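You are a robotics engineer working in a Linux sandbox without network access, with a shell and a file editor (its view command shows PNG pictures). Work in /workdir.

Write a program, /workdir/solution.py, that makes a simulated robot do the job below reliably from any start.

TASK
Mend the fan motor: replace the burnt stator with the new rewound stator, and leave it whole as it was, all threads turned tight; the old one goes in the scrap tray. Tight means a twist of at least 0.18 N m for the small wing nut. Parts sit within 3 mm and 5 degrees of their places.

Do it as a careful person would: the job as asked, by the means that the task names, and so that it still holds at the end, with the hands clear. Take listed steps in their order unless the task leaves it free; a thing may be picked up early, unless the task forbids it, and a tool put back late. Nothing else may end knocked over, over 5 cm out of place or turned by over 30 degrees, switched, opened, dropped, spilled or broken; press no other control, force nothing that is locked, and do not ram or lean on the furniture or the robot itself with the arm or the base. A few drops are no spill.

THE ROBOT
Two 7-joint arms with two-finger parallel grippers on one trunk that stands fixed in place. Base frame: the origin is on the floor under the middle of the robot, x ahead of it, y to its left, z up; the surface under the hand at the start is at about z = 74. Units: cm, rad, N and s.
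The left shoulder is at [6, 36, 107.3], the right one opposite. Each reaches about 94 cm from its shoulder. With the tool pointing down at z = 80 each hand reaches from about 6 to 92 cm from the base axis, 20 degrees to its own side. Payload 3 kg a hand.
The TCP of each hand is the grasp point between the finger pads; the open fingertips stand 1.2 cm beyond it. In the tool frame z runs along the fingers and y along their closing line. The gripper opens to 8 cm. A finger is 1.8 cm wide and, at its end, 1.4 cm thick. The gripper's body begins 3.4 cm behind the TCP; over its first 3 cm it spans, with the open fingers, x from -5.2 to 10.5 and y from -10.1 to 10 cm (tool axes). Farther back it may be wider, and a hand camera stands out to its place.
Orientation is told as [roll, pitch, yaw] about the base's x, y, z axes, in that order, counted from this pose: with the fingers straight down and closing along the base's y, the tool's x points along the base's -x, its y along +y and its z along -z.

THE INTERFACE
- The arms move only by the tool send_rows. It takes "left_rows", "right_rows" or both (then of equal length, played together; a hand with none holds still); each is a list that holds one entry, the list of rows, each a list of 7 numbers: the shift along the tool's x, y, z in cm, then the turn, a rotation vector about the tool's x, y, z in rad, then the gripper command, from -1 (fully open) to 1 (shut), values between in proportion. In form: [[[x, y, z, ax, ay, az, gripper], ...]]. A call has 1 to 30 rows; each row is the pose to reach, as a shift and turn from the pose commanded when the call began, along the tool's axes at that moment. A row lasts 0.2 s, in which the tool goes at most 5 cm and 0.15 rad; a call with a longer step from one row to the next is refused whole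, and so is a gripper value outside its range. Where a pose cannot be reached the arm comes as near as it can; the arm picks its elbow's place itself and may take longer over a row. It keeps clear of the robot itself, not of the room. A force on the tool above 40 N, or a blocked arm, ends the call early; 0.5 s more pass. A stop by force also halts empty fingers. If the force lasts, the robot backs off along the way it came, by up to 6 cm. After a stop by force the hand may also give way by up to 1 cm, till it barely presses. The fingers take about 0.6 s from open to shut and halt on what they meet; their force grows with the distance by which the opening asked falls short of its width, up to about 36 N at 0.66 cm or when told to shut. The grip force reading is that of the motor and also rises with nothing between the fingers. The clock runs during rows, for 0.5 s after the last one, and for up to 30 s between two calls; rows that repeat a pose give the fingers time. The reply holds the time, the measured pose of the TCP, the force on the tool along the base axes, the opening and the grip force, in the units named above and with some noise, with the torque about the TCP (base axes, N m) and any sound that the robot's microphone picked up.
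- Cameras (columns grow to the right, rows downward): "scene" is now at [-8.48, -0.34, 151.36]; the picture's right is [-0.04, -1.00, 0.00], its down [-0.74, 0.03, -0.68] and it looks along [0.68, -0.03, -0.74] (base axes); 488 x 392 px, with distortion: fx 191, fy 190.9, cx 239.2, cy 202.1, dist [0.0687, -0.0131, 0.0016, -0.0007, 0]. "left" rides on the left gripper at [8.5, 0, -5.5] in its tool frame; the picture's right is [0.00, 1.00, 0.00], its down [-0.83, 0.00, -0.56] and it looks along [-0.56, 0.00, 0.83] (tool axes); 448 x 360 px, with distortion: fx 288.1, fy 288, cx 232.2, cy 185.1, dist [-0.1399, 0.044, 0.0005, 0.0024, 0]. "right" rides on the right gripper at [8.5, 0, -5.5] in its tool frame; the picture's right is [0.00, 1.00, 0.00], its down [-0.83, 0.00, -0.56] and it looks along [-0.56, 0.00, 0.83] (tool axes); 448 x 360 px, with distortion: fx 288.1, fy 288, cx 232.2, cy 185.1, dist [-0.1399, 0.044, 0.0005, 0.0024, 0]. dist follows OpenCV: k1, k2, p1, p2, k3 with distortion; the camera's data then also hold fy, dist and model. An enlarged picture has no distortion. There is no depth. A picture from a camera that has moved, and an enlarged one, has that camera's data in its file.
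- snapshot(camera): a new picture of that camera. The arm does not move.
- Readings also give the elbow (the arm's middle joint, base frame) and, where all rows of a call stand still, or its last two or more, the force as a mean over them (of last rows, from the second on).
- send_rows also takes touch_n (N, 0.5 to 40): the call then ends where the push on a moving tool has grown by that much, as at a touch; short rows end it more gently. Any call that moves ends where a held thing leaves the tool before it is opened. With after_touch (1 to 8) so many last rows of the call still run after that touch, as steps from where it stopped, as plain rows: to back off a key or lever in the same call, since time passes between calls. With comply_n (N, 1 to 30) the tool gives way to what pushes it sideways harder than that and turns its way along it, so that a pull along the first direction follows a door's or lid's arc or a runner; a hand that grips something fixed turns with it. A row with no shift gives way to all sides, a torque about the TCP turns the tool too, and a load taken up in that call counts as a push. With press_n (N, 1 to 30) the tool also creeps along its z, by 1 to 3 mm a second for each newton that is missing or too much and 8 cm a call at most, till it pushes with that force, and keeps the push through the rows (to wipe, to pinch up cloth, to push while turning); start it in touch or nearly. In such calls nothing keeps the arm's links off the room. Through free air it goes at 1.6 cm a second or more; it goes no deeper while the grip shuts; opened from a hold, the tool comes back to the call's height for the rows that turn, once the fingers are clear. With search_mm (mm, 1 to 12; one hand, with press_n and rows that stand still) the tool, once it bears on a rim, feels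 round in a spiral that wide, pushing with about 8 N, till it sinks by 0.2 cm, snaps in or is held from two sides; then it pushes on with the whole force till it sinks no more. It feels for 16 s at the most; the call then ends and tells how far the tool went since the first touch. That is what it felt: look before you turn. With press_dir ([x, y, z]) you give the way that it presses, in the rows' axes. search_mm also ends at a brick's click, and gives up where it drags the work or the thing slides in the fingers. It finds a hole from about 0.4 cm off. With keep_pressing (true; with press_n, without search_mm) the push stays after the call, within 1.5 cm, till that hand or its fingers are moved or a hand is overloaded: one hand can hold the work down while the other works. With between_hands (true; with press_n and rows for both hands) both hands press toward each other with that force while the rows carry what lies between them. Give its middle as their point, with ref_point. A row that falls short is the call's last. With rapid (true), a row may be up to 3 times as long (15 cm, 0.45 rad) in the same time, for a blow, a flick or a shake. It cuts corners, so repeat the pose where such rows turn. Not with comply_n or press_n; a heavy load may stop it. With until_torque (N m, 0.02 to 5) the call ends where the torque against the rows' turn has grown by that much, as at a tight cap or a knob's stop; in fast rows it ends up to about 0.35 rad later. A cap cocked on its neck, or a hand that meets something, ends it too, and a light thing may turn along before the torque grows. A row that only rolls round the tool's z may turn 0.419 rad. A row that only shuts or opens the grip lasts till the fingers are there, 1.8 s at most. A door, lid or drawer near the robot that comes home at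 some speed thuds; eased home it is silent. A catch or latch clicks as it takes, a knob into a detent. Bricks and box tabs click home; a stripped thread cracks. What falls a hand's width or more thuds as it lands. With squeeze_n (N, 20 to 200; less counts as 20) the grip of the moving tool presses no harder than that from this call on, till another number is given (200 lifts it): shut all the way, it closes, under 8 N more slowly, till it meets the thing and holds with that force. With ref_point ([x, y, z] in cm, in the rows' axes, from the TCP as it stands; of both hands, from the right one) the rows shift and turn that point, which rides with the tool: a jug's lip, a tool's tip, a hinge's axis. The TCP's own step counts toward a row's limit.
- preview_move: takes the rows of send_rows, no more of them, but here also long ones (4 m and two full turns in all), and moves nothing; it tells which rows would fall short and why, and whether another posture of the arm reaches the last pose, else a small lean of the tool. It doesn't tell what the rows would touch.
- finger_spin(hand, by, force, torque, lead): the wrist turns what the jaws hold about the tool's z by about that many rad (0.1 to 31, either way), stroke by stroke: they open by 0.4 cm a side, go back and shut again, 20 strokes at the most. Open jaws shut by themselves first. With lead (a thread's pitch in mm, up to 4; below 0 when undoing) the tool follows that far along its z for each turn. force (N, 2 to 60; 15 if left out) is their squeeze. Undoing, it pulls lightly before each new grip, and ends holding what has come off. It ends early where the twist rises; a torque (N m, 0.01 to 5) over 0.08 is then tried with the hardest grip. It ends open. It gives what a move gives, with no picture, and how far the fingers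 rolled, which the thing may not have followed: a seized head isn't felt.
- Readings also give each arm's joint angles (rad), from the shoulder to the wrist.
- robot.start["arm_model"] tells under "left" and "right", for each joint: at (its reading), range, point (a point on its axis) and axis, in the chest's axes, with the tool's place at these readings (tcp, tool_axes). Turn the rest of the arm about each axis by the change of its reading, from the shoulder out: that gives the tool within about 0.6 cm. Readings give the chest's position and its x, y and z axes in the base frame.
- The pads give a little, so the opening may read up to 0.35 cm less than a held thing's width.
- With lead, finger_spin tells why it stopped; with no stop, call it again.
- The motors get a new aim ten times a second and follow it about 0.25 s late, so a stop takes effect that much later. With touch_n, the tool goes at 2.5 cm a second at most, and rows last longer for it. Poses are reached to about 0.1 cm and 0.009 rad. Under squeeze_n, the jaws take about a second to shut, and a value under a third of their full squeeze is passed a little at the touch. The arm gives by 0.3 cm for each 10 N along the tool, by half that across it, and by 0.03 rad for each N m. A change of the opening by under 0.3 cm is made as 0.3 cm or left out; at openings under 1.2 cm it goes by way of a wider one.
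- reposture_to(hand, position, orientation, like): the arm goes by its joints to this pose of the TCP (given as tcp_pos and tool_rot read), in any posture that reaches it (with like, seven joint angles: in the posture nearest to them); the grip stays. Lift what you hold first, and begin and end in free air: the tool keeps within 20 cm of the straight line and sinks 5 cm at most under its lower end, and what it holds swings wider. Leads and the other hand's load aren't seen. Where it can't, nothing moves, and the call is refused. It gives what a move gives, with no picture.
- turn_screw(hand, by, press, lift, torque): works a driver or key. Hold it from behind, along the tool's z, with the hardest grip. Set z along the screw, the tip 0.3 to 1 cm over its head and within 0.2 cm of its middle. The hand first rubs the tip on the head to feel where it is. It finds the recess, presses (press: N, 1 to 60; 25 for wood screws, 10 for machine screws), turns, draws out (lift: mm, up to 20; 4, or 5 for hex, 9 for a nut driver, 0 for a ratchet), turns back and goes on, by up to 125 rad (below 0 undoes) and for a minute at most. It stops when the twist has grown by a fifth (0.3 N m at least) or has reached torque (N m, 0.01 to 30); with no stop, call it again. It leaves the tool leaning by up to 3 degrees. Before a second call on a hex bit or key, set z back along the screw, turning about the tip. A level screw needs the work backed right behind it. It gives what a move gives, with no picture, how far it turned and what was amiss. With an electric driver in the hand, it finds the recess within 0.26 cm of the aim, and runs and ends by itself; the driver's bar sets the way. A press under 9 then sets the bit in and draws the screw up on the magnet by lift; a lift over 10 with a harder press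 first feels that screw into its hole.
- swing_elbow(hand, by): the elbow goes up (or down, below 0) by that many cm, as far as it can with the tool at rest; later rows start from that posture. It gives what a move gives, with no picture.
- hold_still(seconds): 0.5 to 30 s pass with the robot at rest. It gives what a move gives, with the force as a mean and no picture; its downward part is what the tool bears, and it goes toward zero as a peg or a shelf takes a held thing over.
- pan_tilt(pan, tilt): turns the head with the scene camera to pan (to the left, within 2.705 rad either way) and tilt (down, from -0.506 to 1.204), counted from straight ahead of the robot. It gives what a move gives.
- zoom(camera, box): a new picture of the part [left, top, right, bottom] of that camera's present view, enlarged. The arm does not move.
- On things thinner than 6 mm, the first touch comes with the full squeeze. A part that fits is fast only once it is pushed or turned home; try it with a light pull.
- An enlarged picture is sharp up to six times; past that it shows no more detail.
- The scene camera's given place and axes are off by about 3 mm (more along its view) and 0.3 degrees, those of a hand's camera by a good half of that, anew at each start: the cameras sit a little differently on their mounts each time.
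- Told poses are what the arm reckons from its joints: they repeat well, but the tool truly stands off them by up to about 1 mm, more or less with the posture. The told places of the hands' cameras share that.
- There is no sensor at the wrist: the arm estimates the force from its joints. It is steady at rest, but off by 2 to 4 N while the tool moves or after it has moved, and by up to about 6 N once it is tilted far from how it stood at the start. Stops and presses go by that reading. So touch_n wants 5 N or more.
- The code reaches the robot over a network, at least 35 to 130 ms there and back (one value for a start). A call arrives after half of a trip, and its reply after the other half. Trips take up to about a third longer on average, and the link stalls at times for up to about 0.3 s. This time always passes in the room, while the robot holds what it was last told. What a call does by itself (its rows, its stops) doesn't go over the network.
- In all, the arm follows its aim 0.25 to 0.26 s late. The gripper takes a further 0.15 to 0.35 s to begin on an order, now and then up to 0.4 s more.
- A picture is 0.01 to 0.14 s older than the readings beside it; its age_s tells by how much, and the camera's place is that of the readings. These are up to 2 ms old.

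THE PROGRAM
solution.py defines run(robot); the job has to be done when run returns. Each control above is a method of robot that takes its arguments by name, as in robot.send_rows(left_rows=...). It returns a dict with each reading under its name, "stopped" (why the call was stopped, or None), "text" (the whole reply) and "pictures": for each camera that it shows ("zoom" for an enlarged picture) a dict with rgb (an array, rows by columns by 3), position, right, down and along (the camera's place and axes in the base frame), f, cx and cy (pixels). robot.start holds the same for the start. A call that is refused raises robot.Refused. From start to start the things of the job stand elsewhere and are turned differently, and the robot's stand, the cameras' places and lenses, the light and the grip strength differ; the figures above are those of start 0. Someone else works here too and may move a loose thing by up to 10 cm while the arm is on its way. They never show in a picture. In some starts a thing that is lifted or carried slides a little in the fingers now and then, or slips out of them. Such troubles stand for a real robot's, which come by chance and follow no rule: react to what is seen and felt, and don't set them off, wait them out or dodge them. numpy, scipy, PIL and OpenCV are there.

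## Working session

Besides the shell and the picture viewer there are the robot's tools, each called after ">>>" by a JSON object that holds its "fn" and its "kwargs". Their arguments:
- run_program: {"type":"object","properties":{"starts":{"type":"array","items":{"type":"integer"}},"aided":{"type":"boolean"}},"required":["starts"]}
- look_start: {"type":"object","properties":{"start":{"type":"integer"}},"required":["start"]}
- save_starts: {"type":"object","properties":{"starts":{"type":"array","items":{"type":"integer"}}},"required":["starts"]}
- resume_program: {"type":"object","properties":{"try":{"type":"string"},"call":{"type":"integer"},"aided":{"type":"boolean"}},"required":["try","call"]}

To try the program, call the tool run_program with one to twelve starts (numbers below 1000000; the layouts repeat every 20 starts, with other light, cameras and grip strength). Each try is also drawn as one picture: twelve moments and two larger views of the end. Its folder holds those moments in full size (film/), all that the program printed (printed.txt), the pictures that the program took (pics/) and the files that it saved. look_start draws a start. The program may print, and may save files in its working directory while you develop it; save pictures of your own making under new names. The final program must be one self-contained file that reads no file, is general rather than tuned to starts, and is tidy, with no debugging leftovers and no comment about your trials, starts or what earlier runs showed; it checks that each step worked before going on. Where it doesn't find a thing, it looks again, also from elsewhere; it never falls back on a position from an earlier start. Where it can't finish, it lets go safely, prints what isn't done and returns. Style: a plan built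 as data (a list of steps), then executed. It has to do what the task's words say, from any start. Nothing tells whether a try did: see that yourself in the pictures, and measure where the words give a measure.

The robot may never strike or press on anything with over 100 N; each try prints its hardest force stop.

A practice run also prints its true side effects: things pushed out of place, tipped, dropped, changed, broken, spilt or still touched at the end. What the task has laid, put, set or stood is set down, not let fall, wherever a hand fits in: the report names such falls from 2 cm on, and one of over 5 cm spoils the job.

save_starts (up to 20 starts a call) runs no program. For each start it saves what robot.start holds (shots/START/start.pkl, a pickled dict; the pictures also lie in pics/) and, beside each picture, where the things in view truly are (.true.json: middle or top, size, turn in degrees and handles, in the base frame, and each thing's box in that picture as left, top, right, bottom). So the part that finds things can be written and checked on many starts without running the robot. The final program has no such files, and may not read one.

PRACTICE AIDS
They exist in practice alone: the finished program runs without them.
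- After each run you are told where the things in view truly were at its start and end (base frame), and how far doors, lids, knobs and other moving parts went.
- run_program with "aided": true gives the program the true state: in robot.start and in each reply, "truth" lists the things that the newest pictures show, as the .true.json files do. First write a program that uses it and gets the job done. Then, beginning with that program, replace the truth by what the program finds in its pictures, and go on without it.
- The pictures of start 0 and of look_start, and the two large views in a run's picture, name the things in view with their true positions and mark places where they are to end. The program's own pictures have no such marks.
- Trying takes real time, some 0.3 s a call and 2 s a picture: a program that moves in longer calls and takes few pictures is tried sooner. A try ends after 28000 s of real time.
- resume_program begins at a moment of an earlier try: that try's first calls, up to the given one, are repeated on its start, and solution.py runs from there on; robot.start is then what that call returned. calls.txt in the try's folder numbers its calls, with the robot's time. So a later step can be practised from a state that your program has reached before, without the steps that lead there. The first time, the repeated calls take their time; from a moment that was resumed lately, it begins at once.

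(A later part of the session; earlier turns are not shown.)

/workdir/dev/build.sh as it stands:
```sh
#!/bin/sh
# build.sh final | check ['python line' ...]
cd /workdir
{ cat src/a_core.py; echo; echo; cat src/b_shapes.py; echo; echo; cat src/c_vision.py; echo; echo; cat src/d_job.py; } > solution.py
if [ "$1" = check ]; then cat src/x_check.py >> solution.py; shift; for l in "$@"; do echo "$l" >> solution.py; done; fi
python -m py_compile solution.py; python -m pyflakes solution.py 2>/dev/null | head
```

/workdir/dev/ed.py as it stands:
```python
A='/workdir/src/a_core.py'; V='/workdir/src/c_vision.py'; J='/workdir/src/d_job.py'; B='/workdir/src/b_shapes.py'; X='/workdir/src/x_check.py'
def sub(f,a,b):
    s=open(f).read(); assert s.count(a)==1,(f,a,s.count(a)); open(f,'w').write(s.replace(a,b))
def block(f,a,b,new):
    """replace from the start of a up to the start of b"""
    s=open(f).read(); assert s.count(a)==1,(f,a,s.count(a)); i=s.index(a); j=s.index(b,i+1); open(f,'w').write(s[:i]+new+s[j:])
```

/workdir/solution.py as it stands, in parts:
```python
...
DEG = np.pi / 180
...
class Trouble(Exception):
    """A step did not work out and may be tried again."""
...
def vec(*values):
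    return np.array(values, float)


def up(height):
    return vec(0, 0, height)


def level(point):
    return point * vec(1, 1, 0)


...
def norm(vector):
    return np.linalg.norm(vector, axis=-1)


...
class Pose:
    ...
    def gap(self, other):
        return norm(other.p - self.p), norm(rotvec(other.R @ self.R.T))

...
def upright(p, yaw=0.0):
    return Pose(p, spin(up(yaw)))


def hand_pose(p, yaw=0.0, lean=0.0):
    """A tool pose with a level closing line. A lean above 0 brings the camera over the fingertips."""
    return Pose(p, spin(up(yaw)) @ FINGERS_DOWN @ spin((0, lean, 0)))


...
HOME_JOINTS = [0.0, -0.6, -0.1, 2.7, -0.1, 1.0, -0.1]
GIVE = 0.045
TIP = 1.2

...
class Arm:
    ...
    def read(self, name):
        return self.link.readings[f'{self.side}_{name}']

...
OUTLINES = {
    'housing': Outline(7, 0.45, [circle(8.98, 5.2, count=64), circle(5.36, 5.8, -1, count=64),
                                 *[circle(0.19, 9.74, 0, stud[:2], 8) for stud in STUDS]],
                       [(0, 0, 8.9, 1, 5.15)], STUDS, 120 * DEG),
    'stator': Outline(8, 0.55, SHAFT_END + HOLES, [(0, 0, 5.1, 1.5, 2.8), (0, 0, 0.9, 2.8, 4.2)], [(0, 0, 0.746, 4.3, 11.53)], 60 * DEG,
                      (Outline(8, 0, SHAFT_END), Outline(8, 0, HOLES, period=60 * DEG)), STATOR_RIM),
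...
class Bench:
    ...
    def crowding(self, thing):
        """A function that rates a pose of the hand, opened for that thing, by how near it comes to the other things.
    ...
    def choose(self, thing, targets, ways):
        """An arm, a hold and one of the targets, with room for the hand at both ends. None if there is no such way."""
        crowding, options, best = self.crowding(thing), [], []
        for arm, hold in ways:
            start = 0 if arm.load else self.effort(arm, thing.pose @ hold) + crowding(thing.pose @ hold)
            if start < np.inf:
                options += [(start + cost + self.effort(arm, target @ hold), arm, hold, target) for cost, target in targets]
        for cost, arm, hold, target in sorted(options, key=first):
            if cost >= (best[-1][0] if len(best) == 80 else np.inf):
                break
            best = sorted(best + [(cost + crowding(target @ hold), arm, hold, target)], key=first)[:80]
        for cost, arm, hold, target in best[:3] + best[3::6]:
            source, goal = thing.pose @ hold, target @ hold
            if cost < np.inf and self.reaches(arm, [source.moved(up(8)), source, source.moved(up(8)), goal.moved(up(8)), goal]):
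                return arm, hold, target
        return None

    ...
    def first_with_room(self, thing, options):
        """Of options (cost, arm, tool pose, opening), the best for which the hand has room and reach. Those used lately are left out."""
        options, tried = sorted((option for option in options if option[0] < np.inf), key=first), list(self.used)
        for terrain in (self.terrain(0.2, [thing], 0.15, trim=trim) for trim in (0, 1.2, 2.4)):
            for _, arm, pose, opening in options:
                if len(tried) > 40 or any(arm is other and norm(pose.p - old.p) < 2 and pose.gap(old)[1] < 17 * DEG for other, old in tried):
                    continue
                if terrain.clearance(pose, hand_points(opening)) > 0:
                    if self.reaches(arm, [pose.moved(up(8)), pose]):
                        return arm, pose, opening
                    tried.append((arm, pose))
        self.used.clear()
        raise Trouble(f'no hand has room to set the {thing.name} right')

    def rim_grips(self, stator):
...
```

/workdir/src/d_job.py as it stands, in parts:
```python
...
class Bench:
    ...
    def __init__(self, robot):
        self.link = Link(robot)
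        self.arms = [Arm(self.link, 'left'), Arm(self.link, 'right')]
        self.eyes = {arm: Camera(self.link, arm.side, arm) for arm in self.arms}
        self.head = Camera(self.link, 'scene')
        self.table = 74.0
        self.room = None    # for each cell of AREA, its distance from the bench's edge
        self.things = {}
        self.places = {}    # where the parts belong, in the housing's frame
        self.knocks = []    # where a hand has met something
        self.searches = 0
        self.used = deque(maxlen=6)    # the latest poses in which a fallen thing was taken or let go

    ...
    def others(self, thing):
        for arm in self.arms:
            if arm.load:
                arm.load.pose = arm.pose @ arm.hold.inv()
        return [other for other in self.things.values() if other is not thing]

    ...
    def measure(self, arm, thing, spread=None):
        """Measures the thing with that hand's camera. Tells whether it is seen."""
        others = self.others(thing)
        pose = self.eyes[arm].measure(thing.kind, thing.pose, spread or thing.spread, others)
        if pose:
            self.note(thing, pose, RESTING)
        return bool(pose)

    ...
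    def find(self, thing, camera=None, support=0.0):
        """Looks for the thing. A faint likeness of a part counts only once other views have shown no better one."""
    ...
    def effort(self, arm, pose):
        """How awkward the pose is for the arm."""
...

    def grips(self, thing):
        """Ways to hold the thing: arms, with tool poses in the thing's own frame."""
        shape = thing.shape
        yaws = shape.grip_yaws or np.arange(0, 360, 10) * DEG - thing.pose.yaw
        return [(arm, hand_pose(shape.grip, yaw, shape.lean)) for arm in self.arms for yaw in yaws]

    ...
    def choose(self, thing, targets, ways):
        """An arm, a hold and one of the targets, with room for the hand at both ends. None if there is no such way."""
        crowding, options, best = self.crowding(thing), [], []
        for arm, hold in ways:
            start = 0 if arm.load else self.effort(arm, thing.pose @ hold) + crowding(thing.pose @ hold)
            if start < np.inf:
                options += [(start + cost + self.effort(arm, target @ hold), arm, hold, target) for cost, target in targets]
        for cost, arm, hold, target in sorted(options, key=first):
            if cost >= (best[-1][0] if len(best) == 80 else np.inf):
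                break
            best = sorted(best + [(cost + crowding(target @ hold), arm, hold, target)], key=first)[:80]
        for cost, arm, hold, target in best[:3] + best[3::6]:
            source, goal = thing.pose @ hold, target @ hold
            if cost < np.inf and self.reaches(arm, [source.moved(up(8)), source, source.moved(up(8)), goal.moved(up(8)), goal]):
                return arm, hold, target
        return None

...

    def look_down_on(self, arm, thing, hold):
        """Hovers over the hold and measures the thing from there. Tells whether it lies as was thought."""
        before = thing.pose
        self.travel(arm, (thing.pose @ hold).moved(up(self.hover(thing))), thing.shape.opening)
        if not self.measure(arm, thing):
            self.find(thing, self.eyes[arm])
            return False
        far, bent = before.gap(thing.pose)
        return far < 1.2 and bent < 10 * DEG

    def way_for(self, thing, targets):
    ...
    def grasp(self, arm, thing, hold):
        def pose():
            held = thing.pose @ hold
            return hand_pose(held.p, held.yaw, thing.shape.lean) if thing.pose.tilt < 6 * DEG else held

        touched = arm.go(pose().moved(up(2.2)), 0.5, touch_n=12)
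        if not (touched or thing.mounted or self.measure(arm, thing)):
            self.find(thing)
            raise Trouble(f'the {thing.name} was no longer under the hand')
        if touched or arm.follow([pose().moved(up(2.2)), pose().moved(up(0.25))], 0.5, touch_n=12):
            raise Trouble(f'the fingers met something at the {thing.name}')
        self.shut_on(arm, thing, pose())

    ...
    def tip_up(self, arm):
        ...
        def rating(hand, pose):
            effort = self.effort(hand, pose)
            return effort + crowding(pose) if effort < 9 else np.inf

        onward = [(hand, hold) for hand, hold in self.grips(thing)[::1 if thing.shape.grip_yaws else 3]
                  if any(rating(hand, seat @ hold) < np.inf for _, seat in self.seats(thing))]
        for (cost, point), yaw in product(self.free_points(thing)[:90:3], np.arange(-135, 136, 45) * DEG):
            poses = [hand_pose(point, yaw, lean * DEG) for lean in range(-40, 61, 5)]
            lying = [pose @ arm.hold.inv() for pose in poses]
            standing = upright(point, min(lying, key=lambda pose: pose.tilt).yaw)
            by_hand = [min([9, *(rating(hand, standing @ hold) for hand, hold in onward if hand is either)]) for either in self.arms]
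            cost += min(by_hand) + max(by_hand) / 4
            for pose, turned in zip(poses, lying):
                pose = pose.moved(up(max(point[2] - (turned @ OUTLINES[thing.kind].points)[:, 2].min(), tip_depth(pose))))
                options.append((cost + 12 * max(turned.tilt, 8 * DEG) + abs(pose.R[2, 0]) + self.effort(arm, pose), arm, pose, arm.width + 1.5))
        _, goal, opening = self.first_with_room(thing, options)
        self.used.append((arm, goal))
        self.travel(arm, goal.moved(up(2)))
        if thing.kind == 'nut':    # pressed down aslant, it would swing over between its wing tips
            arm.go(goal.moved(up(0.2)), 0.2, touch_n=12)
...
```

```bash
cd /workdir; rm -rf /tmp/src_056; cp -r src /tmp/src_056; cat dev/nut_test.py; cat src/x_check.py | head -170; ls runs | tail -20
```

```text
def tumble(job,name):
    t=job.things[name]
    if not LAST['dropped']:
        arm,hold,_=job.approach(t,job.spots); job.pick_up(arm,t,hold); P=job.free_points(t); T=job.terrain(1.5)
        for _ in range(500):
            p=P[RNG.integers(60)][1]; q=hand_pose(p+up(RNG.uniform(2.5,6)),RNG.uniform(-150,150)*DEG,RNG.uniform(52,75)*DEG)
            if T.clearance(q,hand_points(8))>0 and job.effort(arm,q)<np.inf and job.reaches(arm,[q.moved(up(8)),q]): break
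        else: raise SystemError('no tumble')
        job.travel(arm,q); arm.load=None; LAST['dropped']=True; arm.set_fingers(5); arm.shift(up(6)); arm.set_fingers(8)
        t.pose=upright(p); print(' INJECTED tumble',[x for x in truth_near(job,t) if x[0][2]<4])
        job.find(t)
    job.way_for(t,job.spots); job.inspect(t); print(' RIGHTED',[x for x in truth_near(job,t) if x[0][2]<4])
STEPS=PLAN[:7]+[PLAN[11]]+[(tumble,'second nut')]*6


# ---- development only: logging, comparing with the truth, recording pictures
import pickle, builtins, time, traceback, sys
LIMIT=2000; STOP=None; INJECT={}; KEEP=True
NAMES={'housing':['motor housing'],'capacitor':['clip-on capacitor'],'cover':['top cover'],'ring':['thrust ring'],'bearing':['upper bearing'],'stator':['burnt stator','rewound stator'],'tray':['scrap tray'],'leaflet':['motor leaflet'],'nut':['small wing nut'],'stud':['motor housing'],'shaft':['burnt stator','rewound stator']}
MID={'housing':(0,0,6.0),'stator':(0,0,5.85),'bearing':(0,0,.55),'ring':(0,0,.35),'cover':(0.93,0,2.5),'capacitor':(1.72,0,2.6),'nut':(0,0,.9),'tray':(0,0,1.5),'leaflet':(9.65,0,13.3),'stud':(0,0,0),'shaft':(0,0,5.85)}
LOOKS=[]; LAST={}; NC=[0]; SEEN={}
_LOG=open('log.txt','w')
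np.set_printoptions(precision=2,suppress=True,linewidth=200)
def print(*a):
    builtins.print(*a,file=_LOG,flush=True)
    if sys.exc_info()[0] not in (None,Trouble,Knock): builtins.print(' EXCEPTION',traceback.format_exc(),file=_LOG,flush=True); builtins.print('EXCEPTION')
    if not str(a[0]).startswith((' ','done')): builtins.print(' '.join(map(str,a))[:160])
_call=Link.call
def call(self,name,**k):
    NC[0]+=1; r=_call(self,name,**k); LAST['clock']=r.get('clock',LAST.get('clock'))
    if (LAST['clock'] or 0)>LIMIT: raise SystemError('clock')
    if name=='zoom':
        LAST['zoom']=r
        for t in r.get('truth',[]):
            if 'nut' in t['name']: continue
            o=SEEN.get(t['name']); SEEN[t['name']]=t
    if name=='preview_move' and 'every row' not in r['text']: print('      PREVIEW',r['text'][:150])
    if r.get('sound') or 'thud' in r['text'] or 'crack' in r['text']: print('      SOUND',r.get('clock'),[l for l in r['text'].splitlines() if 'sound' in l.lower()])
    return r
Link.call=call
_look=Camera.look
def look(self,points,others=()):
    v=_look(self,points,others); LAST['view']=v
    pic=dict(LAST['zoom']['pictures']['zoom'])
    pic['rgb']=cv2.imencode('.png',pic['rgb'])[1] if KEEP else None
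    LOOKS.append(dict(cam=self.name,pic=pic,eye=v.pose.p,screens=[(p.p,p.R,s) for p,s in v.screens],truth=LAST['zoom'].get('truth'),clock=LAST['clock'],tag='look'))
    return v
Camera.look=look
_locate=locate
def locate(view,outline,guess,spread):
    r=_locate(view,outline,guess,spread); LAST['fit']=r; return r
_scan=scan
def scan(*a):
    r=_scan(*a); LAST['fit']=r; return r
def versus(kind,pose):
    T=[t for t in LAST['zoom'].get('truth') or [] if t['name'] in NAMES[kind]]
    if not T or kind=='stud': return ''
    c=pose@vec(*MID[kind]); t=min(T,key=lambda t:norm(vec(*t['centre'])-c)); 
    if 'foot_top_z' in t: t=dict(t,centre=[*t['centre'][:2],(t['centre'][2]+np.mean(t['foot_top_z']))/2])
    yaw=(t['yaw']+(0 if kind in('nut','capacitor') else 90))*DEG
    dy=wrap(pose.yaw-yaw,0,OUTLINES[kind].period)/DEG if OUTLINES[kind].period and kind!='stator' else 0
    e=c-t['centre']
    return f" ERR {e} yaw {dy:.1f} truetilt {t['tilt']}"+(' BAD' if norm(e)>0.45 else '')
def logged(f,tag):
    def g(self,kind,*a):
        t0=time.process_time(); res=f(self,kind,*a); score,raw=res[0],LAST['fit'][1]; pose=res[1] if score>OUTLINES[kind].least else None; guess=a[0].p if tag=='measure' else a[0]
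        LOOKS[-1].update(tag=tag,kind=kind,score=score,p=raw.p,R=raw.R,ok=bool(pose),args=[(x.p,x.R) if isinstance(x,Pose) else vars(x) if isinstance(x,Spread) else x for x in a[:-1] if np.size(x)<100])
        q=pose or raw
        print(f"   #{len(LOOKS)-1} {LAST['clock']} {self.name[0]} {tag} {kind} {'ok' if pose else 'NONE'} {score:.2f} p={q.p} yaw {q.yaw/DEG:.0f} tilt {raw.tilt/DEG:.1f} d={q.p-guess} {time.process_time()-t0:.1f}s"+(f" w={self.arm.width}" if self.arm else '')+versus(kind,q))
        return res
    return g
Camera.fit=logged(Camera.fit,'measure'); Camera.spot=logged(Camera.spot,'spot')
_calibrate=Camera.calibrate
def calibrate(self):
    o=self.offset; _calibrate(self); print('   calibrate',self.name,f"{LAST['fit'][0]:.2f}",self.offset-o)
Camera.calibrate=calibrate
_send=Arm.send
def send(self,poses,**o):
    try: return _send(self,poses,**o)
    finally:
        r=self.link.readings
        if r['stopped'] or 'press_n' in o: print(f"      {r['clock']} {self.side[0]} {list(o.items())[:1]} p={self.pose.p} yaw={self.pose.yaw/DEG:.1f} F={self.force} w={self.width}",(r['stopped'] or '')[:90])
Arm.send=send
import os,re,zlib
RNG=np.random.default_rng(zlib.crc32(os.getcwd().encode()+str(time.time()).encode())); FUSE={}; TILT=0; SPAN=7.0
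_take=Arm.take; _pick=Bench.pick_up
def pick_up(self,arm,thing,hold):
    FUSE.clear()
    if RNG.random()<INJECT.get(thing.kind,0) and not LAST.get('dropped'): FUSE[thing.name]=RNG.uniform(0.6,SPAN)
    return _pick(self,arm,thing,hold)
Bench.pick_up=pick_up
def truth_near(job,t):
    r=job.link.call('zoom',camera='scene',box=[0,0,488,392]); T=[x for x in r.get('truth') or [] if x['name'] in NAMES[t.kind]]
    return [(np.round(vec(*x['centre'])-job.housing.pose.p,1).tolist(),x['tilt']) for x in T]
_send2=Arm.send
def send(self,poses,**o):
    t=self.load
    if t and t.name in FUSE and not o:
        k=int(FUSE[t.name]/0.2); FUSE[t.name]-=0.2*len(poses)
        if k<len(poses):
            FUSE.clear(); LAST['dropped']=True
            if TILT:
                axis=toward(RNG.uniform(0,7)); _send2(self,poses); at=self.pose
                self.go(Pose(at.p+up(4),spin(TILT*DEG*axis)@at.R),slack=9); rows=self.rows([self.pose]*4); k=0
            else: rows=self.rows(poses[:k+3]+[poses[:k+3][-1]]*3)
            for r in rows[f'{self.side}_rows'][0][k:]: r[6]=1-min(self.load_width+1.0,8)/4
            self.link.call('send_rows',**rows); print(' INJECTED',t.name,'row',k,'of',len(poses),self.pose.p-LAST['job'].housing.pose.p)
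            if TILT: self.load=None; self.go(at.moved(up(5)),slack=9); self.load=t
            return _send2(self,[self.pose]*5)
    return _send2(self,poses,**o)
Arm.send=send
_note=Bench.note_find
def note_find(self,thing,pose):
    _note(self,thing,pose)
    if thing.name in self.places: print(f"  FOUND {thing.name} rel={pose.p-self.housing.pose.p} r={norm(level(pose.p-self.housing.pose.p)):.1f} tilt {pose.tilt/DEG:.0f} mounted {thing.mounted}")
Bench.note_find=note_find
_shut=Bench.shut_on
def shut_on(self,arm,thing,pose,any_width=False):
    try: return _shut(self,arm,thing,pose,any_width)
    finally:
        if any_width: print(f"  ODD {thing.name} tilt {thing.pose.tilt/DEG:.0f} lean {np.arcsin(pose.R[2,0])/DEG:.0f} askew {np.arccos(np.clip(-pose.R[:,2]@thing.pose.R[:,2],-1,1))/DEG:.0f} line {abs(thing.pose.R.T@pose.R[:,1])} w={arm.width}")
Bench.shut_on=shut_on
_rest=Bench.rest
def rest(self,arm):
    p=arm.pose.p; _rest(self,arm)
    if norm(p-arm.pose.p)>1: print('      HOME',arm.side,vec(*arm.read('joint angles')))
Bench.rest=rest
_wrench=Job.wrench; TW=[]
def twist(self):
    TW.append(f"{self.pose.yaw/DEG:.0f}:{self.read('ft_torque')[2]:.2f}"+(f"w{self.width}" if 0.6<self.width<4 else ''))
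    return self.read('ft_torque')[2]
Arm.twist=property(twist)
def wrench(self,*a):
    try: return _wrench(self,*a)
    finally: print('   WRENCH',a[0],round(self.turns[a[0]],2),' '.join(TW)); TW.clear()
Job.wrench=wrench
_choose=Job.choose
def choose(self,thing,targets,ways):
    t0=time.process_time(); way=_choose(self,thing,targets,ways)
    if not way: print('   choose',thing.name,'NO WAY'); return None
    a,h,t=way
    print(f"   choose {thing.name} {a.side} yaw {(thing.pose@h).yaw/DEG:.0f} -> {t.p-level(self.housing.pose.p)} yaw {(t@h).yaw/DEG:.0f} {time.process_time()-t0:.1f}s")
    return a,h,t
Job.choose=choose
_room=Job.first_with_room
def first_with_room(self,thing,options):
    t0=time.process_time(); a,p,o=_room(self,thing,options); print(f"   upright {thing.name} {a.side} p={p.p} yaw {p.yaw/DEG:.0f} lean {np.arcsin(p.R[2,0])/DEG:.0f} open {o:.1f} {time.process_time()-t0:.1f}s"); return a,p,o
Job.first_with_room=first_with_room
_slide=Job.slide
def slide(self,arm,bearing,*a,**k):
    r=_slide(self,arm,bearing,*a,**k); print(f"  SLIDE Fp={arm.force} zp={arm.pose.p[2]:.2f} hold={arm.hold.p[2]:.2f} w={arm.width}"); return r
Job.slide=slide
def state(job):
    return dict(things={n:(t.kind,t.pose.p,t.pose.R,t.mounted) for n,t in job.things.items()},places={n:(p.p,p.R) for n,p in job.places.items()},turns=dict(job.turns),table=job.table,
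                room=job.room,offsets=[job.eyes[a].offset for a in job.arms],opening=[a.opening for a in job.arms],calls=NC[0])
STATE=None; STEPS=None; CYCLE=()
def run(robot):
    STATES={}; begin=0
    if STATE: robot.start.update(robot.hold_still(seconds=0.5)); robot.start['pictures']={h:robot.snapshot(camera=h)['pictures'][h] for h in('left','right','scene')}
    job=Job(robot); LAST['job']=job
    if STATE:
        begin=STATE['step']; job.places={n:Pose(*v) for n,v in STATE['places'].items()}
        for n,(k,p,R,m) in STATE['things'].items(): job.add(n,k,Pose(p,R),m).spread=RESTING
        job.turns,job.table,job.room=STATE['turns'],STATE['table'],STATE['room']
        for a,o,off in zip(job.arms,STATE['opening'],STATE['offsets']): a.opening=o; job.eyes[a].offset=off
    try:
        for number,step in list(enumerate(STEPS or PLAN))[0 if STEPS else begin:STOP]:
            STATES[number]=dict(state(job),step=number); LAST['dropped']=False
            if step[0] in CYCLE: LAST['dropped']=False
            if not attempt(job,step): [attempt(job,s,1) for s in STAND_DOWN]; print('Not done: '+title(step)); break
            print(f"done: {number} {title(step)} t={job.link.readings['clock']} calls={NC[0]}")
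            if step[0] is Job.survey_bench: print('   table',job.table,{n:(*np.round(t.pose.p[:2]).astype(int).tolist(),round(t.pose.yaw/DEG)) for n,t in job.things.items() if not t.mounted})
        else: STATES[number+1]=dict(state(job),step=number+1)
    except Exception: print('ABORT',traceback.format_exc()[-150:]); print(' ',traceback.format_exc())
    finally: pickle.dump(LOOKS,open('looks.pkl','wb')); pickle.dump(STATES,open('states.pkl','wb'))
052_start66
053_start100
053_start101
053_start102
053_start103
053_start104
053_start105
053_start106
053_start107
053_start108
053_start109
053_start110
053_start111
054_start102
054_start106
054_start107
055_start106
055_start63
055_start68
055_start75
```

```bash
cd /workdir; cat > /tmp/e1.py <<'EOF'
exec(open('/workdir/dev/ed.py').read())
sub(A,"GIVE = 0.045\n","EYE = vec(8.5, 0, -5.5)\nGIVE = 0.045\n")
sub(J,"""        self.searches = 0
""","""        self.blind = []     # poses of a hand from which a loose thing was not seen where it lay
        self.searches = 0
""")
sub(J,"""    def grips(self, thing):
""","""    def blindness(self, pose):
        \"\"\"How often the camera has missed a thing with the hand about there.\"\"\"
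        return sum(norm(level(pose.p - old.p)) < 2 and norm(level(pose @ EYE - old @ EYE)) < 4.5 for old in self.blind)

    def grips(self, thing):
""")
sub(J,"""            if start < np.inf:
                options +=""","""            if start < np.inf and (arm.load or not self.blindness(thing.pose @ hold)):
                options +=""")
sub(J,"""    def look_down_on(self, arm, thing, hold):
""","""    def see_under(self, arm, thing):
        \"\"\"Measures the thing under the hand, or else finds it. Tells whether it was seen at once.\"\"\"
        before, outlook = thing.pose, arm.pose
        if self.measure(arm, thing):
            return True
        self.find(thing, self.eyes[arm])
        if norm(thing.pose.p - before.p) < 1 and not thing.mounted:
            self.blind.append(outlook)
        return False

    def look_down_on(self, arm, thing, hold):
""")
sub(J,"""        if not self.measure(arm, thing):
            self.find(thing, self.eyes[arm])
            return False
        far, bent = before.gap(thing.pose)
        return far < 1.2 and bent < 10 * DEG
""","""        seen = self.see_under(arm, thing)
        far, bent = before.gap(thing.pose)
        return seen and far < 1.2 and bent < 10 * DEG
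""")
sub(J,"""        if not (touched or thing.mounted or self.measure(arm, thing)):
            self.find(thing)
            raise Trouble(f'the {thing.name} was no longer under the hand')
""","""        if not (touched or thing.mounted or self.see_under(arm, thing)):
            raise Trouble(f'the {thing.name} was not seen under the hand')
""")
sub(J,"""                for arm in self.arms:
                    yield cost + self.effort(arm, pose), arm, pose, np.ptp(y) + 1.2
""","""                for arm in self.arms:
                    yield cost + 20 * self.blindness(pose) + self.effort(arm, pose), arm, pose, np.ptp(y) + 1.2
""")
sub(J,"""            standing = upright(point, min(lying, key=lambda pose: pose.tilt).yaw)
            by_hand = [min([9, *(rating(hand, standing @ hold) for hand, hold in onward if hand is either)]) for either in self.arms]
""","""            steepest = min(lying, key=lambda pose: pose.tilt)
            ways = [(hand, upright(point, steepest.yaw) @ hold) for hand, hold in onward]
            if steepest.tilt > 40 * DEG and OUTLINES[thing.kind].small:    # it stays lying, and has to be taken once more
                ways = [(hand, hand_pose(point + up(1.5), np.arctan2(*-steepest.R[1::-1, 2]), -30 * DEG)) for hand in self.arms]
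            by_hand = [min([9, *(rating(hand, pose) for hand, pose in ways if hand is either)]) for either in self.arms]
""")
EOF
python /tmp/e1.py; dev/build.sh check "LIMIT=3000"; cat dev/nut_test.py >> solution.py; python -m py_compile solution.py; grep -n "look_down_on\|see_under" src/d_job.py
```

```text
322:    def see_under(self, arm, thing):
332:    def look_down_on(self, arm, thing, hold):
336:        seen = self.see_under(arm, thing)
354:            if self.look_down_on(arm, thing, hold):
364:        if not (touched or thing.mounted or self.see_under(arm, thing)):
486:        if not self.look_down_on(arm, thing, thing.pose.inv() @ pose):
865:        if not self.look_down_on(arm, bearing, hold):
```

```bash
cd /workdir; cat > /tmp/e2.py <<'EOF'
exec(open('/workdir/dev/ed.py').read())
block(J,"    def blindness(self, pose):","    def grips(self, thing):","""    def blindness(self, pose):
        \"\"\"What it costs that the camera has missed a thing, once or more, with the hand about there.\"\"\"
        misses = sum(norm(level(pose.p - old.p)) < 2 and norm(level(pose @ EYE - old @ EYE)) < 4.5 for old in self.blind)
        return 5 * misses if misses < 2 else np.inf

""")
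sub(J,"""            start = 0 if arm.load else self.effort(arm, thing.pose @ hold) + crowding(thing.pose @ hold)
            if start < np.inf and (arm.load or not self.blindness(thing.pose @ hold)):
""","""            source = thing.pose @ hold
            start = 0 if arm.load else self.effort(arm, source) + crowding(source) + self.blindness(source)
            if start < np.inf:
""")
sub(J,"cost + 20 * self.blindness(pose) + self.effort","cost + self.blindness(pose) + self.effort")
sub(J,"""        self.used.clear()
""","""        self.used.clear()
        self.blind.clear()
""")
EOF
python /tmp/e2.py; dev/build.sh check "LIMIT=3000"; cat dev/nut_test.py >> solution.py; python -m py_compile solution.py
```

```text
(no output)
```

>>> {"fn": "run_program", "kwargs": {"starts": [75,63,68,106], "aided": true}}

```text
start 75: the program ran to its end; ended at 722 s after 542 calls; force stops 1, the hardest at 44 N; side effects: none; picture: runs/056_start75/film.png
truly, at the start (base frame, cm): rewound stator middle [49.9, 18.6, 79.8], turned -49.0 degrees; top cover middle [59.4, 0.0, 81.7], turned -90.0 degrees; clip-on capacitor middle [57.6, -1.5, 86.8], turned -120.0 degrees; small wing nut middle [66.5, 0.0, 83.4], turned -90.0 degrees; small wing nut middle [54.5, 6.9, 83.4], turned -90.0 degrees; small wing nut middle [54.5, -6.9, 83.4], turned -90.0 degrees; burnt stator middle [58.5, 0.0, 82.8], turned -90.0 degrees; scrap top [63.5, -32.0, 74.4], turned -90.0 degrees; stator rest block middle [63.5, 30.0, 75.3], turned -90.0 degrees; scrap tray middle [63.5, -32.0, 75.5], turned -90.0 degrees; motor housing middle [58.5, 0.0, 80.0], turned -90.0 degrees
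truly, at the end (base frame, cm): rewound stator middle [49.9, 18.6, 79.8], turned -49.0 degrees; top cover middle [59.4, 0.0, 81.7], turned -90.0 degrees; clip-on capacitor middle [49.3, 32.4, 76.6], turned -90.0 degrees; small wing nut middle [66.5, 0.0, 83.4], turned -90.0 degrees; small wing nut middle [46.4, -16.2, 74.9], turned -179.0 degrees; small wing nut middle [54.5, -6.9, 83.4], turned -90.0 degrees; burnt stator middle [58.5, 0.0, 82.8], turned -90.0 degrees; scrap top [63.5, -32.0, 74.4], turned -90.0 degrees; motor housing middle [58.5, 0.0, 80.0], turned -90.0 degrees; scrap tray middle [63.5, -32.0, 75.5], turned -90.0 degrees; stator rest block middle [63.5, 30.0, 75.3], turned -90.0 degrees
tumble second nut: the fingers missed the second nut
tumble second nut: the left arm stopped: stopped in row 1 (left hand): the held thing left the tool; the commanded pose is now the measured o
tumble second nut: the left arm stopped: stopped in row 1 (left hand): the force on the tool passed its limit at 44 N (the readings are from

start 63: the program ran to its end; ended at 538 s after 429 calls; force stops 0; side effects: none; picture: runs/056_start63/film.png
truly, at the start (base frame, cm): rewound stator middle [61.0, 21.8, 81.7], turned -83.0 degrees; top cover middle [59.4, -5.0, 81.7], turned -90.0 degrees; clip-on capacitor middle [57.6, -6.5, 86.8], turned -120.0 degrees; small wing nut middle [66.5, -5.0, 83.4], turned -90.0 degrees; small wing nut middle [54.5, 1.9, 83.4], turned -90.0 degrees; small wing nut middle [54.5, -11.9, 83.4], turned -90.0 degrees; burnt stator middle [58.5, -5.0, 82.8], turned -90.0 degrees; scrap top [63.5, -37.0, 74.4], turned -90.0 degrees; stator rest block middle [61.0, 21.8, 75.3], turned -83.0 degrees;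 motor housing middle [58.5, -5.0, 80.0], turned -90.0 degrees; scrap tray middle [63.5, -37.0, 75.5], turned -90.0 degrees
truly, at the end (base frame, cm): rewound stator middle [61.0, 21.8, 81.7], turned -83.0 degrees; top cover middle [59.4, -5.0, 81.7], turned -90.0 degrees; clip-on capacitor middle [46.3, 10.0, 76.6], turned -90.0 degrees; small wing nut middle [66.5, -5.0, 83.4], turned -90.0 degrees; small wing nut middle [54.5, 36.1, 74.9], turned 2.0 degrees; small wing nut middle [54.5, -11.9, 83.4], turned -90.0 degrees; burnt stator middle [58.5, -5.0, 82.8], turned -90.0 degrees; scrap top [63.5, -37.0, 74.4], turned -90.0 degrees; stator rest block middle [61.0, 21.8, 75.3], turned -83.0 degrees; scrap tray middle [63.5, -37.0, 75.5], turned -90.0 degrees; white spirit bottle middle [75.0, 75.0, 100.1], turned -90.0 degrees

start 68: the program ran to its end; ended at 720 s after 538 calls; force stops 0; side effects: none; picture: runs/056_start68/film.png
truly, at the start (base frame, cm): rewound stator middle [47.3, 26.4, 79.8], turned 179.0 degrees; top cover middle [44.4, 10.0, 81.7], turned -90.0 degrees; clip-on capacitor middle [42.6, 8.5, 86.8], turned -120.0 degrees; small wing nut middle [51.5, 10.0, 83.4], turned -90.0 degrees; small wing nut middle [39.5, 16.9, 83.4], turned -90.0 degrees; burnt stator middle [43.5, 10.0, 82.8], turned -90.0 degrees; scrap top [48.5, -22.0, 74.4], turned -90.0 degrees; stator rest block middle [48.5, 40.0, 75.3], turned -90.0 degrees; motor housing middle [43.5, 10.0, 80.0], turned -90.0 degrees; motor leaflet middle [68.4, 17.3, 87.3], turned -100.0 degrees; scrap tray middle [48.5, -22.0, 75.5], turned -90.0 degrees
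truly, at the end (base frame, cm): rewound stator middle [47.3, 26.4, 79.8], turned 179.0 degrees; top cover middle [44.4, 10.0, 81.7], turned -90.0 degrees; clip-on capacitor middle [36.7, 30.6, 76.6], turned -29.0 degrees; small wing nut middle [51.5, 10.0, 83.4], turned -90.0 degrees; small wing nut middle [35.2, -13.6, 74.9], turned -180.0 degrees; small wing nut middle [39.5, 3.1, 83.4], turned -90.0 degrees; burnt stator middle [43.5, 10.0, 82.8], turned -90.0 degrees; scrap top [48.5, -22.0, 74.4], turned -90.0 degrees; scrap tray middle [48.5, -22.0, 75.5], turned -90.0 degrees; stator rest block middle [48.5, 40.0, 75.3], turned -90.0 degrees; motor housing middle [43.5, 10.0, 80.0], turned -90.0 degrees; motor leaflet middle [68.4, 17.3, 87.3], turned -100.0 degrees
tumble second nut: the left arm stopped: stopped in row 20 (left hand): the arm was blocked; the commanded pose is now the measured one
tumble second nut: no hand has room to set the second nut right

start 106: the program ran to its end; ended at 732 s after 504 calls; force stops 0; side effects: none; picture: runs/056_start106/film.png
truly, at the start (base frame, cm): rewound stator middle [45.7, 20.1, 79.8], turned 13.0 degrees; top cover middle [54.4, 0.0, 81.7], turned -90.0 degrees; clip-on capacitor middle [52.6, -1.5, 86.8], turned -120.0 degrees; small wing nut middle [61.5, 0.0, 83.4], turned -90.0 degrees; small wing nut middle [49.5, 6.9, 83.4], turned -90.0 degrees; small wing nut middle [49.5, -6.9, 83.4], turned -90.0 degrees; burnt stator middle [53.5, 0.0, 82.8], turned -90.0 degrees; scrap top [58.5, -32.0, 74.4], turned -90.0 degrees; stator rest block middle [58.5, 30.0, 75.3], turned -90.0 degrees; scrap tray middle [58.5, -32.0, 75.5], turned -90.0 degrees; motor housing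 middle [53.5, 0.0, 80.0], turned -90.0 degrees; motor leaflet middle [79.9, 1.8, 87.3], turned -86.0 degrees
truly, at the end (base frame, cm): rewound stator middle [45.7, 20.1, 79.8], turned 13.0 degrees; top cover middle [54.4, 0.0, 81.7], turned -90.0 degrees; clip-on capacitor middle [43.7, 32.5, 76.6], turned -90.0 degrees; small wing nut middle [61.5, 0.0, 83.4], turned -90.0 degrees; small wing nut middle [43.9, -19.1, 74.9], turned -62.0 degrees; small wing nut middle [49.5, -6.9, 83.4], turned -90.0 degrees; burnt stator middle [53.5, 0.0, 82.8], turned -90.0 degrees; scrap top [58.5, -32.0, 74.4], turned -90.0 degrees; scrap tray middle [58.5, -32.0, 75.5], turned -90.0 degrees; motor housing middle [53.5, 0.0, 80.0], turned -90.0 degrees; stator rest block middle [58.5, 30.0, 75.3], turned -90.0 degrees
tumble second nut: the second nut slipped in the fingers
tumble second nut: the second nut slipped in the fingers
tumble second nut: the right arm fell short by 0.5 cm and 13 degrees
tumble second nut: the second nut slipped in the fingers
```

```bash
cd /workdir; for s in 75 63 68 106; do echo == $s; grep -E "INJECTED|RIGHTED|ODD|tumble|Not done|ABORT" runs/056_start$s/log.txt | cut -c1-170; done
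```

```text
== 75
 INJECTED tumble [([16.3, 14.4, 0.7], 90)]
  ODD second nut tilt 92 lean -20 askew 72 line [0.92 0.29 0.26] w=0.85
 RIGHTED [([7.5, 14.0, 0.9], 0)]
done: 8 tumble second nut t=233.2 calls=193
 INJECTED tumble [([-0.6, 45.7, 0.6], 118)]
  ODD second nut tilt 119 lean -30 askew 89 line [1.   0.01 0.  ] w=3.26
 RIGHTED [([13.0, 14.5, 0.9], 0)]
done: 9 tumble second nut t=314.9 calls=248
 INJECTED tumble [([4.8, 42.8, 0.7], 90)]
  ODD second nut tilt 91 lean -30 askew 61 line [0.96 0.29 0.  ] w=0.0
tumble second nut: the fingers missed the second nut
  ODD second nut tilt 90 lean -30 askew 60 line [0.96 0.29 0.  ] w=0.0
tumble second nut: the left arm stopped: stopped in row 1 (left hand): the held thing left the tool; the commanded pose is now the measured o
  ODD second nut tilt 90 lean -30 askew 60 line [0.96 0.29 0.  ] w=0.04
tumble second nut: the left arm stopped: stopped in row 1 (left hand): the force on the tool passed its limit at 44 N (the readings are from 
 RIGHTED [([5.1, 38.8, 0.9], 0)]
done: 10 tumble second nut t=454.5 calls=350
 INJECTED tumble [([11.2, 16.5, 0.6], 118)]
  ODD second nut tilt 116 lean 0 askew 116 line [1.   0.01 0.  ] w=3.29
  ODD second nut tilt 116 lean -30 askew 86 line [1.   0.05 0.  ] w=3.26
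 RIGHTED [([-9.1, -19.2, 0.9], 0)]
done: 11 tumble second nut t=566.4 calls=428
 INJECTED tumble [([5.3, -21.1, 0.7], 90)]
  ODD second nut tilt 89 lean -10 askew 80 line [0.96 0.27 0.  ] w=3.15
 RIGHTED [([-9.3, -16.4, 0.9], 0)]
done: 12 tumble second nut t=643.7 calls=487
 INJECTED tumble [([-11.9, -16.8, 0.6], 118)]
  ODD second nut tilt 116 lean -30 askew 86 line [1.   0.02 0.  ] w=3.26
 RIGHTED [([-12.1, -16.2, 0.9], 0)]
done: 13 tumble second nut t=721.2 calls=542
== 63
 INJECTED tumble [([-4.5, 46.9, 0.6], 118)]
  ODD second nut tilt 114 lean -30 askew 83 line [1.   0.06 0.  ] w=3.26
 RIGHTED [([-4.0, 41.9, 0.9], 0)]
done: 8 tumble second nut t=205.0 calls=179
 INJECTED tumble [([7.7, 42.3, 0.6], 118)]
  ODD second nut tilt 119 lean -30 askew 89 line [1. 0. 0.] w=3.26
 RIGHTED [([1.8, 41.9, 0.9], 0)]
done: 9 tumble second nut t=283.7 calls=233
 INJECTED tumble [([-1.0, 42.0, 0.6], 118)]
  ODD second nut tilt 119 lean -30 askew 89 line [1. 0. 0.] w=3.26
 RIGHTED [([13.0, 38.8, 0.9], 0)]
done: 10 tumble second nut t=358.7 calls=288
 INJECTED tumble [([2.2, 47.8, 0.9], 0)]
 RIGHTED [([2.2, 47.8, 0.9], 0)]
done: 11 tumble second nut t=397.0 calls=317
 INJECTED tumble [([18.4, 36.9, 0.6], 118)]
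  ODD second nut tilt 118 lean -30 askew 89 line [1.   0.01 0.01] w=3.26
 RIGHTED [([-3.9, 41.9, 0.9], 0)]
done: 12 tumble second nut t=467.2 calls=372
 INJECTED tumble [([-7.9, 37.9, 0.7], 90)]
  ODD second nut tilt 90 lean -30 askew 61 line [0.97 0.01 0.26] w=3.26
 RIGHTED [([-4.1, 41.1, 0.9], 0)]
done: 13 tumble second nut t=537.5 calls=429
== 68
tumble second nut: the left arm stopped: stopped in row 20 (left hand): the arm was blocked; the commanded pose is now the measured one
 INJECTED tumble [([-7.9, -23.7, 0.6], 118)]
  ODD second nut tilt 116 lean -10 askew 106 line [1.   0.07 0.  ] w=3.3
  ODD second nut tilt 114 lean -30 askew 84 line [1.   0.08 0.  ] w=3.3
 RIGHTED [([-8.2, -26.4, 0.9], 0)]
done: 8 tumble second nut t=317.7 calls=238
 INJECTED tumble [([20.5, -28.9, 0.9], 0)]
 RIGHTED [([20.5, -28.9, 0.9], 0)]
done: 9 tumble second nut t=356.5 calls=268
 INJECTED tumble [([-11.1, -12.5, 0.6], 118)]
  ODD second nut tilt 118 lean -30 askew 88 line [1.   0.   0.01] w=3.3
tumble second nut: no hand has room to set the second nut right
 RIGHTED [([-8.3, -17.8, 0.9], 0)]
done: 10 tumble second nut t=469.2 calls=369
 INJECTED tumble [([22.6, -32.2, 0.6], 118)]
  ODD second nut tilt 115 lean -30 askew 85 line [1.   0.05 0.  ] w=3.3
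 RIGHTED [([-5.4, -20.8, 0.9], 0)]
done: 11 tumble second nut t=545.4 calls=423
 INJECTED tumble [([22.8, -23.8, 0.6], 118)]
  ODD second nut tilt 114 lean -30 askew 84 line [1.   0.09 0.  ] w=3.3
 RIGHTED [([-14.0, -15.0, 0.9], 0)]
done: 12 tumble second nut t=628.6 calls=479
 INJECTED tumble [([-11.7, -20.3, 0.7], 90)]
  ODD second nut tilt 92 lean -30 askew 62 line [1.   0.01 0.  ] w=3.3
 RIGHTED [([-8.3, -23.6, 0.9], 0)]
done: 13 tumble second nut t=719.2 calls=538
== 106
 INJECTED tumble [([15.2, 45.9, 0.6], 118)]
  ODD second nut tilt 114 lean -20 askew 94 line [1.   0.07 0.01] w=3.31
  ODD second nut tilt 115 lean -30 askew 84 line [1.   0.04 0.  ] w=3.29
 RIGHTED [([-10.1, -16.2, 0.9], 0)]
done: 8 tumble second nut t=271.5 calls=207
 INJECTED tumble [([-10.4, -27.1, 0.7], 90)]
  ODD second nut tilt 90 lean -30 askew 60 line [1.   0.   0.01] w=3.29
 RIGHTED [([-10.0, -18.4, 0.9], 0)]
done: 9 tumble second nut t=372.8 calls=265
 INJECTED tumble [([0.7, -19.6, 0.6], 118)]
  ODD second nut tilt 118 lean -1 askew 118 line [0.97 0.12 0.23] w=3.26
  ODD second nut tilt 116 lean -30 askew 86 line [1.   0.01 0.  ] w=3.29
 RIGHTED [([-10.0, -24.6, 0.9], 0)]
done: 10 tumble second nut t=493.2 calls=349
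 INJECTED tumble [([-7.1, -19.1, 0.6], 118)]
  ODD second nut tilt 113 lean -30 askew 83 line [1.   0.04 0.01] w=3.29
tumble second nut: the second nut slipped in the fingers
tumble second nut: the second nut slipped in the fingers
 RIGHTED [([-9.9, -15.9, 0.9], 0)]
done: 11 tumble second nut t=574.8 calls=404
 INJECTED tumble [([-8.0, -27.5, 0.9], 0)]
 RIGHTED [([-8.0, -27.5, 0.9], 0)]
done: 12 tumble second nut t=614.5 calls=433
 INJECTED tumble [([-4.2, -19.2, 0.7], 90)]
  ODD second nut tilt 89 lean 30 askew 58 line [0.96 0.28 0.  ] w=3.17
tumble second nut: the right arm fell short by 0.5 cm and 13 degrees
tumble second nut: the second nut slipped in the fingers
 RIGHTED [([-9.6, -19.0, 0.9], 0)]
done: 13 tumble second nut t=731.6 calls=504
```

```bash
cd /workdir; awk '/done: 9 /,/done: 10 /' runs/056_start75/log.txt | cut -c1-230 | head -90
```

```text
done: 9 tumble second nut t=314.9 calls=248
   choose second nut left yaw -89 -> [ 7.51 17.42 74.03] yaw -89 0.1s
   #79 324.9 l measure nut ok 0.68 p=[71.48 14.41 73.96] yaw 1 tilt 0.0 d=[ 0.05 -0.07  0.09] 0.1s w=4.59 ERR [-0.02 -0.09 -0.04] yaw 0.5 truetilt 0
   #80 326.8 l measure nut ok 0.67 p=[71.5  14.47 74.01] yaw 1 tilt 0.5 d=[0.02 0.06 0.05] 0.1s w=4.59 ERR [-0.   -0.03  0.01] yaw 0.4 truetilt 0
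   #81 335.5 l measure nut ok 0.65 p=[71.54 14.41 77.06] yaw 1 tilt 0.9 d=[ 0.08 -0.05 -0.  ] 0.2s w=3.29 ERR [ 0.04 -0.09  0.06] yaw -1.1 truetilt 0
 INJECTED tumble [([4.8, 42.8, 0.7], 90)]
   #83 350.0 l spot nut ok 0.70 p=[63.4  41.93 74.78] yaw -60 tilt 97.3 d=[ 1.   -0.67  0.75] 2.6s w=7.99 ERR [ 0.03  0.02 -0.01] yaw -63.7 truetilt 90
  FOUND second nut rel=[ 4.91 41.95  0.75] r=42.2 tilt 97 mounted False
   upright second nut left p=[63.27 43.51 75.57] yaw -85 lean -30 open 4.5 0.2s
   #84 360.1 l measure nut ok 0.72 p=[63.43 41.9  74.68] yaw -83 tilt 90.9 d=[ 0.03 -0.03 -0.09] 0.4s w=4.59 ERR [ 0.06 -0.   -0.01] yaw -86.5 truetilt 90
   upright second nut left p=[63.3  43.49 75.54] yaw -86 lean -30 open 4.5 0.2s
      367.4 l [('touch_n', 6)] p=[63.3  43.5  75.54] yaw=-85.5 F=[ 0.9  1.2 -0.8] w=4.59 stopped in row 14 (left hand): the force on the tool changed by as much as was asked; the 
  ODD second nut tilt 91 lean -30 askew 61 line [0.96 0.29 0.  ] w=0.0
tumble second nut: the fingers missed the second nut
   upright second nut left p=[63.33 43.09 75.39] yaw -86 lean -10 open 4.5 0.2s
   #85 374.6 l measure nut NONE 0.23 p=[62.9  41.26 74.71] yaw -75 tilt 90.9 d=[-0.53 -0.63  0.02] 0.1s w=4.59 ERR [-0.39  0.84  0.02] yaw 66.1 truetilt 90 BAD
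   #87 374.6 l spot nut ok 0.61 p=[63.64 40.84 74.8 ] yaw -53 tilt 88.8 d=[1.24 1.44 0.77] 2.6s w=4.59 ERR [-0.05  0.22  0.14] yaw 87.6 truetilt 90
  FOUND second nut rel=[ 5.15 40.86  0.77] r=41.2 tilt 89 mounted False
   upright second nut left p=[62.59 42.05 75.65] yaw -49 lean -30 open 4.5 0.2s
   #88 380.0 l measure nut ok 0.70 p=[63.63 40.61 74.72] yaw -51 tilt 90.1 d=[-0.   -0.22 -0.08] 0.4s w=4.59 ERR [-0.04  0.01  0.04] yaw -89.5 truetilt 90
   upright second nut left p=[62.62 41.85 75.57] yaw -51 lean -30 open 4.5 0.2s
      389.8 l [('touch_n', 6)] p=[62.65 41.9  75.49] yaw=-50.8 F=[2.2 1.4 0.4] w=4.59 stopped in row 14 (left hand): the force on the tool changed by as much as was asked; the 
      391.2 l [] p=[62.66 41.87 75.49] yaw=-50.7 F=[0.6 0.5 0.4] w=0.0 stopped in row 1 (left hand): the held thing left the tool; the commanded pose is now the 
  ODD second nut tilt 90 lean -30 askew 60 line [0.96 0.29 0.  ] w=0.0
tumble second nut: the left arm stopped: stopped in row 1 (left hand): the held thing left the tool; the commanded pose is now the measured o
   #89 399.9 l measure capacitor ok 0.84 p=[49.2  34.11 74.19] yaw -89 tilt 0.1 d=[-0.03 -0.01  0.19] 0.2s w=7.99 ERR [-0.08 -0.01  0.21] yaw 0.5 truetilt 0
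   upright second nut left p=[62.87 41.54 75.42] yaw -51 lean -10 open 4.5 0.2s
   #90 408.5 l measure nut NONE 0.17 p=[63.95 39.6  74.87] yaw -56 tilt 90.8 d=[ 0.32 -1.01  0.16] 0.1s w=4.59 ERR [1.   0.68 0.19] yaw -78.5 truetilt 90 BAD
   #92 408.5 l spot nut ok 0.69 p=[62.8  38.76 74.62] yaw 112 tilt 89.7 d=[-0.4   0.56  0.59] 2.6s w=4.59 ERR [-0.02 -0.09 -0.05] yaw 89.7 truetilt 90
  FOUND second nut rel=[ 4.32 38.78  0.59] r=39.0 tilt 90 mounted False
   upright second nut left p=[62.23 40.26 75.47] yaw -69 lean -30 open 4.5 0.2s
   #93 413.6 l measure nut ok 0.70 p=[62.76 38.91 74.65] yaw 111 tilt 89.9 d=[-0.05  0.14  0.03] 0.4s w=4.59 ERR [-0.07  0.05 -0.02] yaw 89.5 truetilt 90
   upright second nut left p=[62.18 40.4  75.5 ] yaw -69 lean -30 open 4.5 0.2s
      423.0 l [('touch_n', 6)] p=[62.15 40.46 75.52] yaw=-68.7 F=[-0.3 -1.3 -0.6] w=4.59 stopped in row 12 (left hand): the force on the tool changed by as much as was asked; the 
      424.1 l [] p=[62.18 40.47 75.67] yaw=-68.6 F=[ 0.4 -0.7 -1.6] w=0.04 stopped in row 1 (left hand): the force on the tool passed its limit at 44 N (the readings
  ODD second nut tilt 90 lean -30 askew 60 line [0.96 0.29 0.  ] w=0.04
tumble second nut: the left arm stopped: stopped in row 1 (left hand): the force on the tool passed its limit at 44 N (the readings are from 
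   #94 433.5 l measure capacitor ok 0.82 p=[49.21 34.12 74.4 ] yaw -89 tilt 0.4 d=[0.01 0.01 0.21] 0.2s w=7.99 ERR [-0.07 -0.    0.42] yaw 0.5 truetilt 0
   upright second nut left p=[62.32 40.03 75.35] yaw -69 lean -10 open 4.5 0.2s
   #95 443.1 l measure nut NONE 0.25 p=[63.88 38.13 74.74] yaw 111 tilt 89.9 d=[ 1.13 -0.78  0.09] 0.1s w=4.59 ERR [-0.03  0.17 -0.16] yaw 59.7 truetilt 0
   #97 443.1 l spot nut ok 0.59 p=[63.62 38.84 74.03] yaw 51 tilt 1.0 d=[-0.38  1.04 -0.  ] 2.5s w=4.59 ERR [0.02 0.04 0.03] yaw -0.2 truetilt 0
  FOUND second nut rel=[ 5.13 38.86 -0.  ] r=39.2 tilt 0 mounted False
   choose second nut left yaw -39 -> [13.11 17.42 74.03] yaw -39 0.1s
   #98 454.5 l measure nut ok 0.65 p=[63.61 38.78 73.87] yaw 51 tilt 0.3 d=[-0.01 -0.06 -0.16] 0.2s w=7.99 ERR [ 0.01 -0.02 -0.13] yaw -0.1 truetilt 0
 RIGHTED [([5.1, 38.8, 0.9], 0)]
done: 10 tumble second nut t=454.5 calls=350
```

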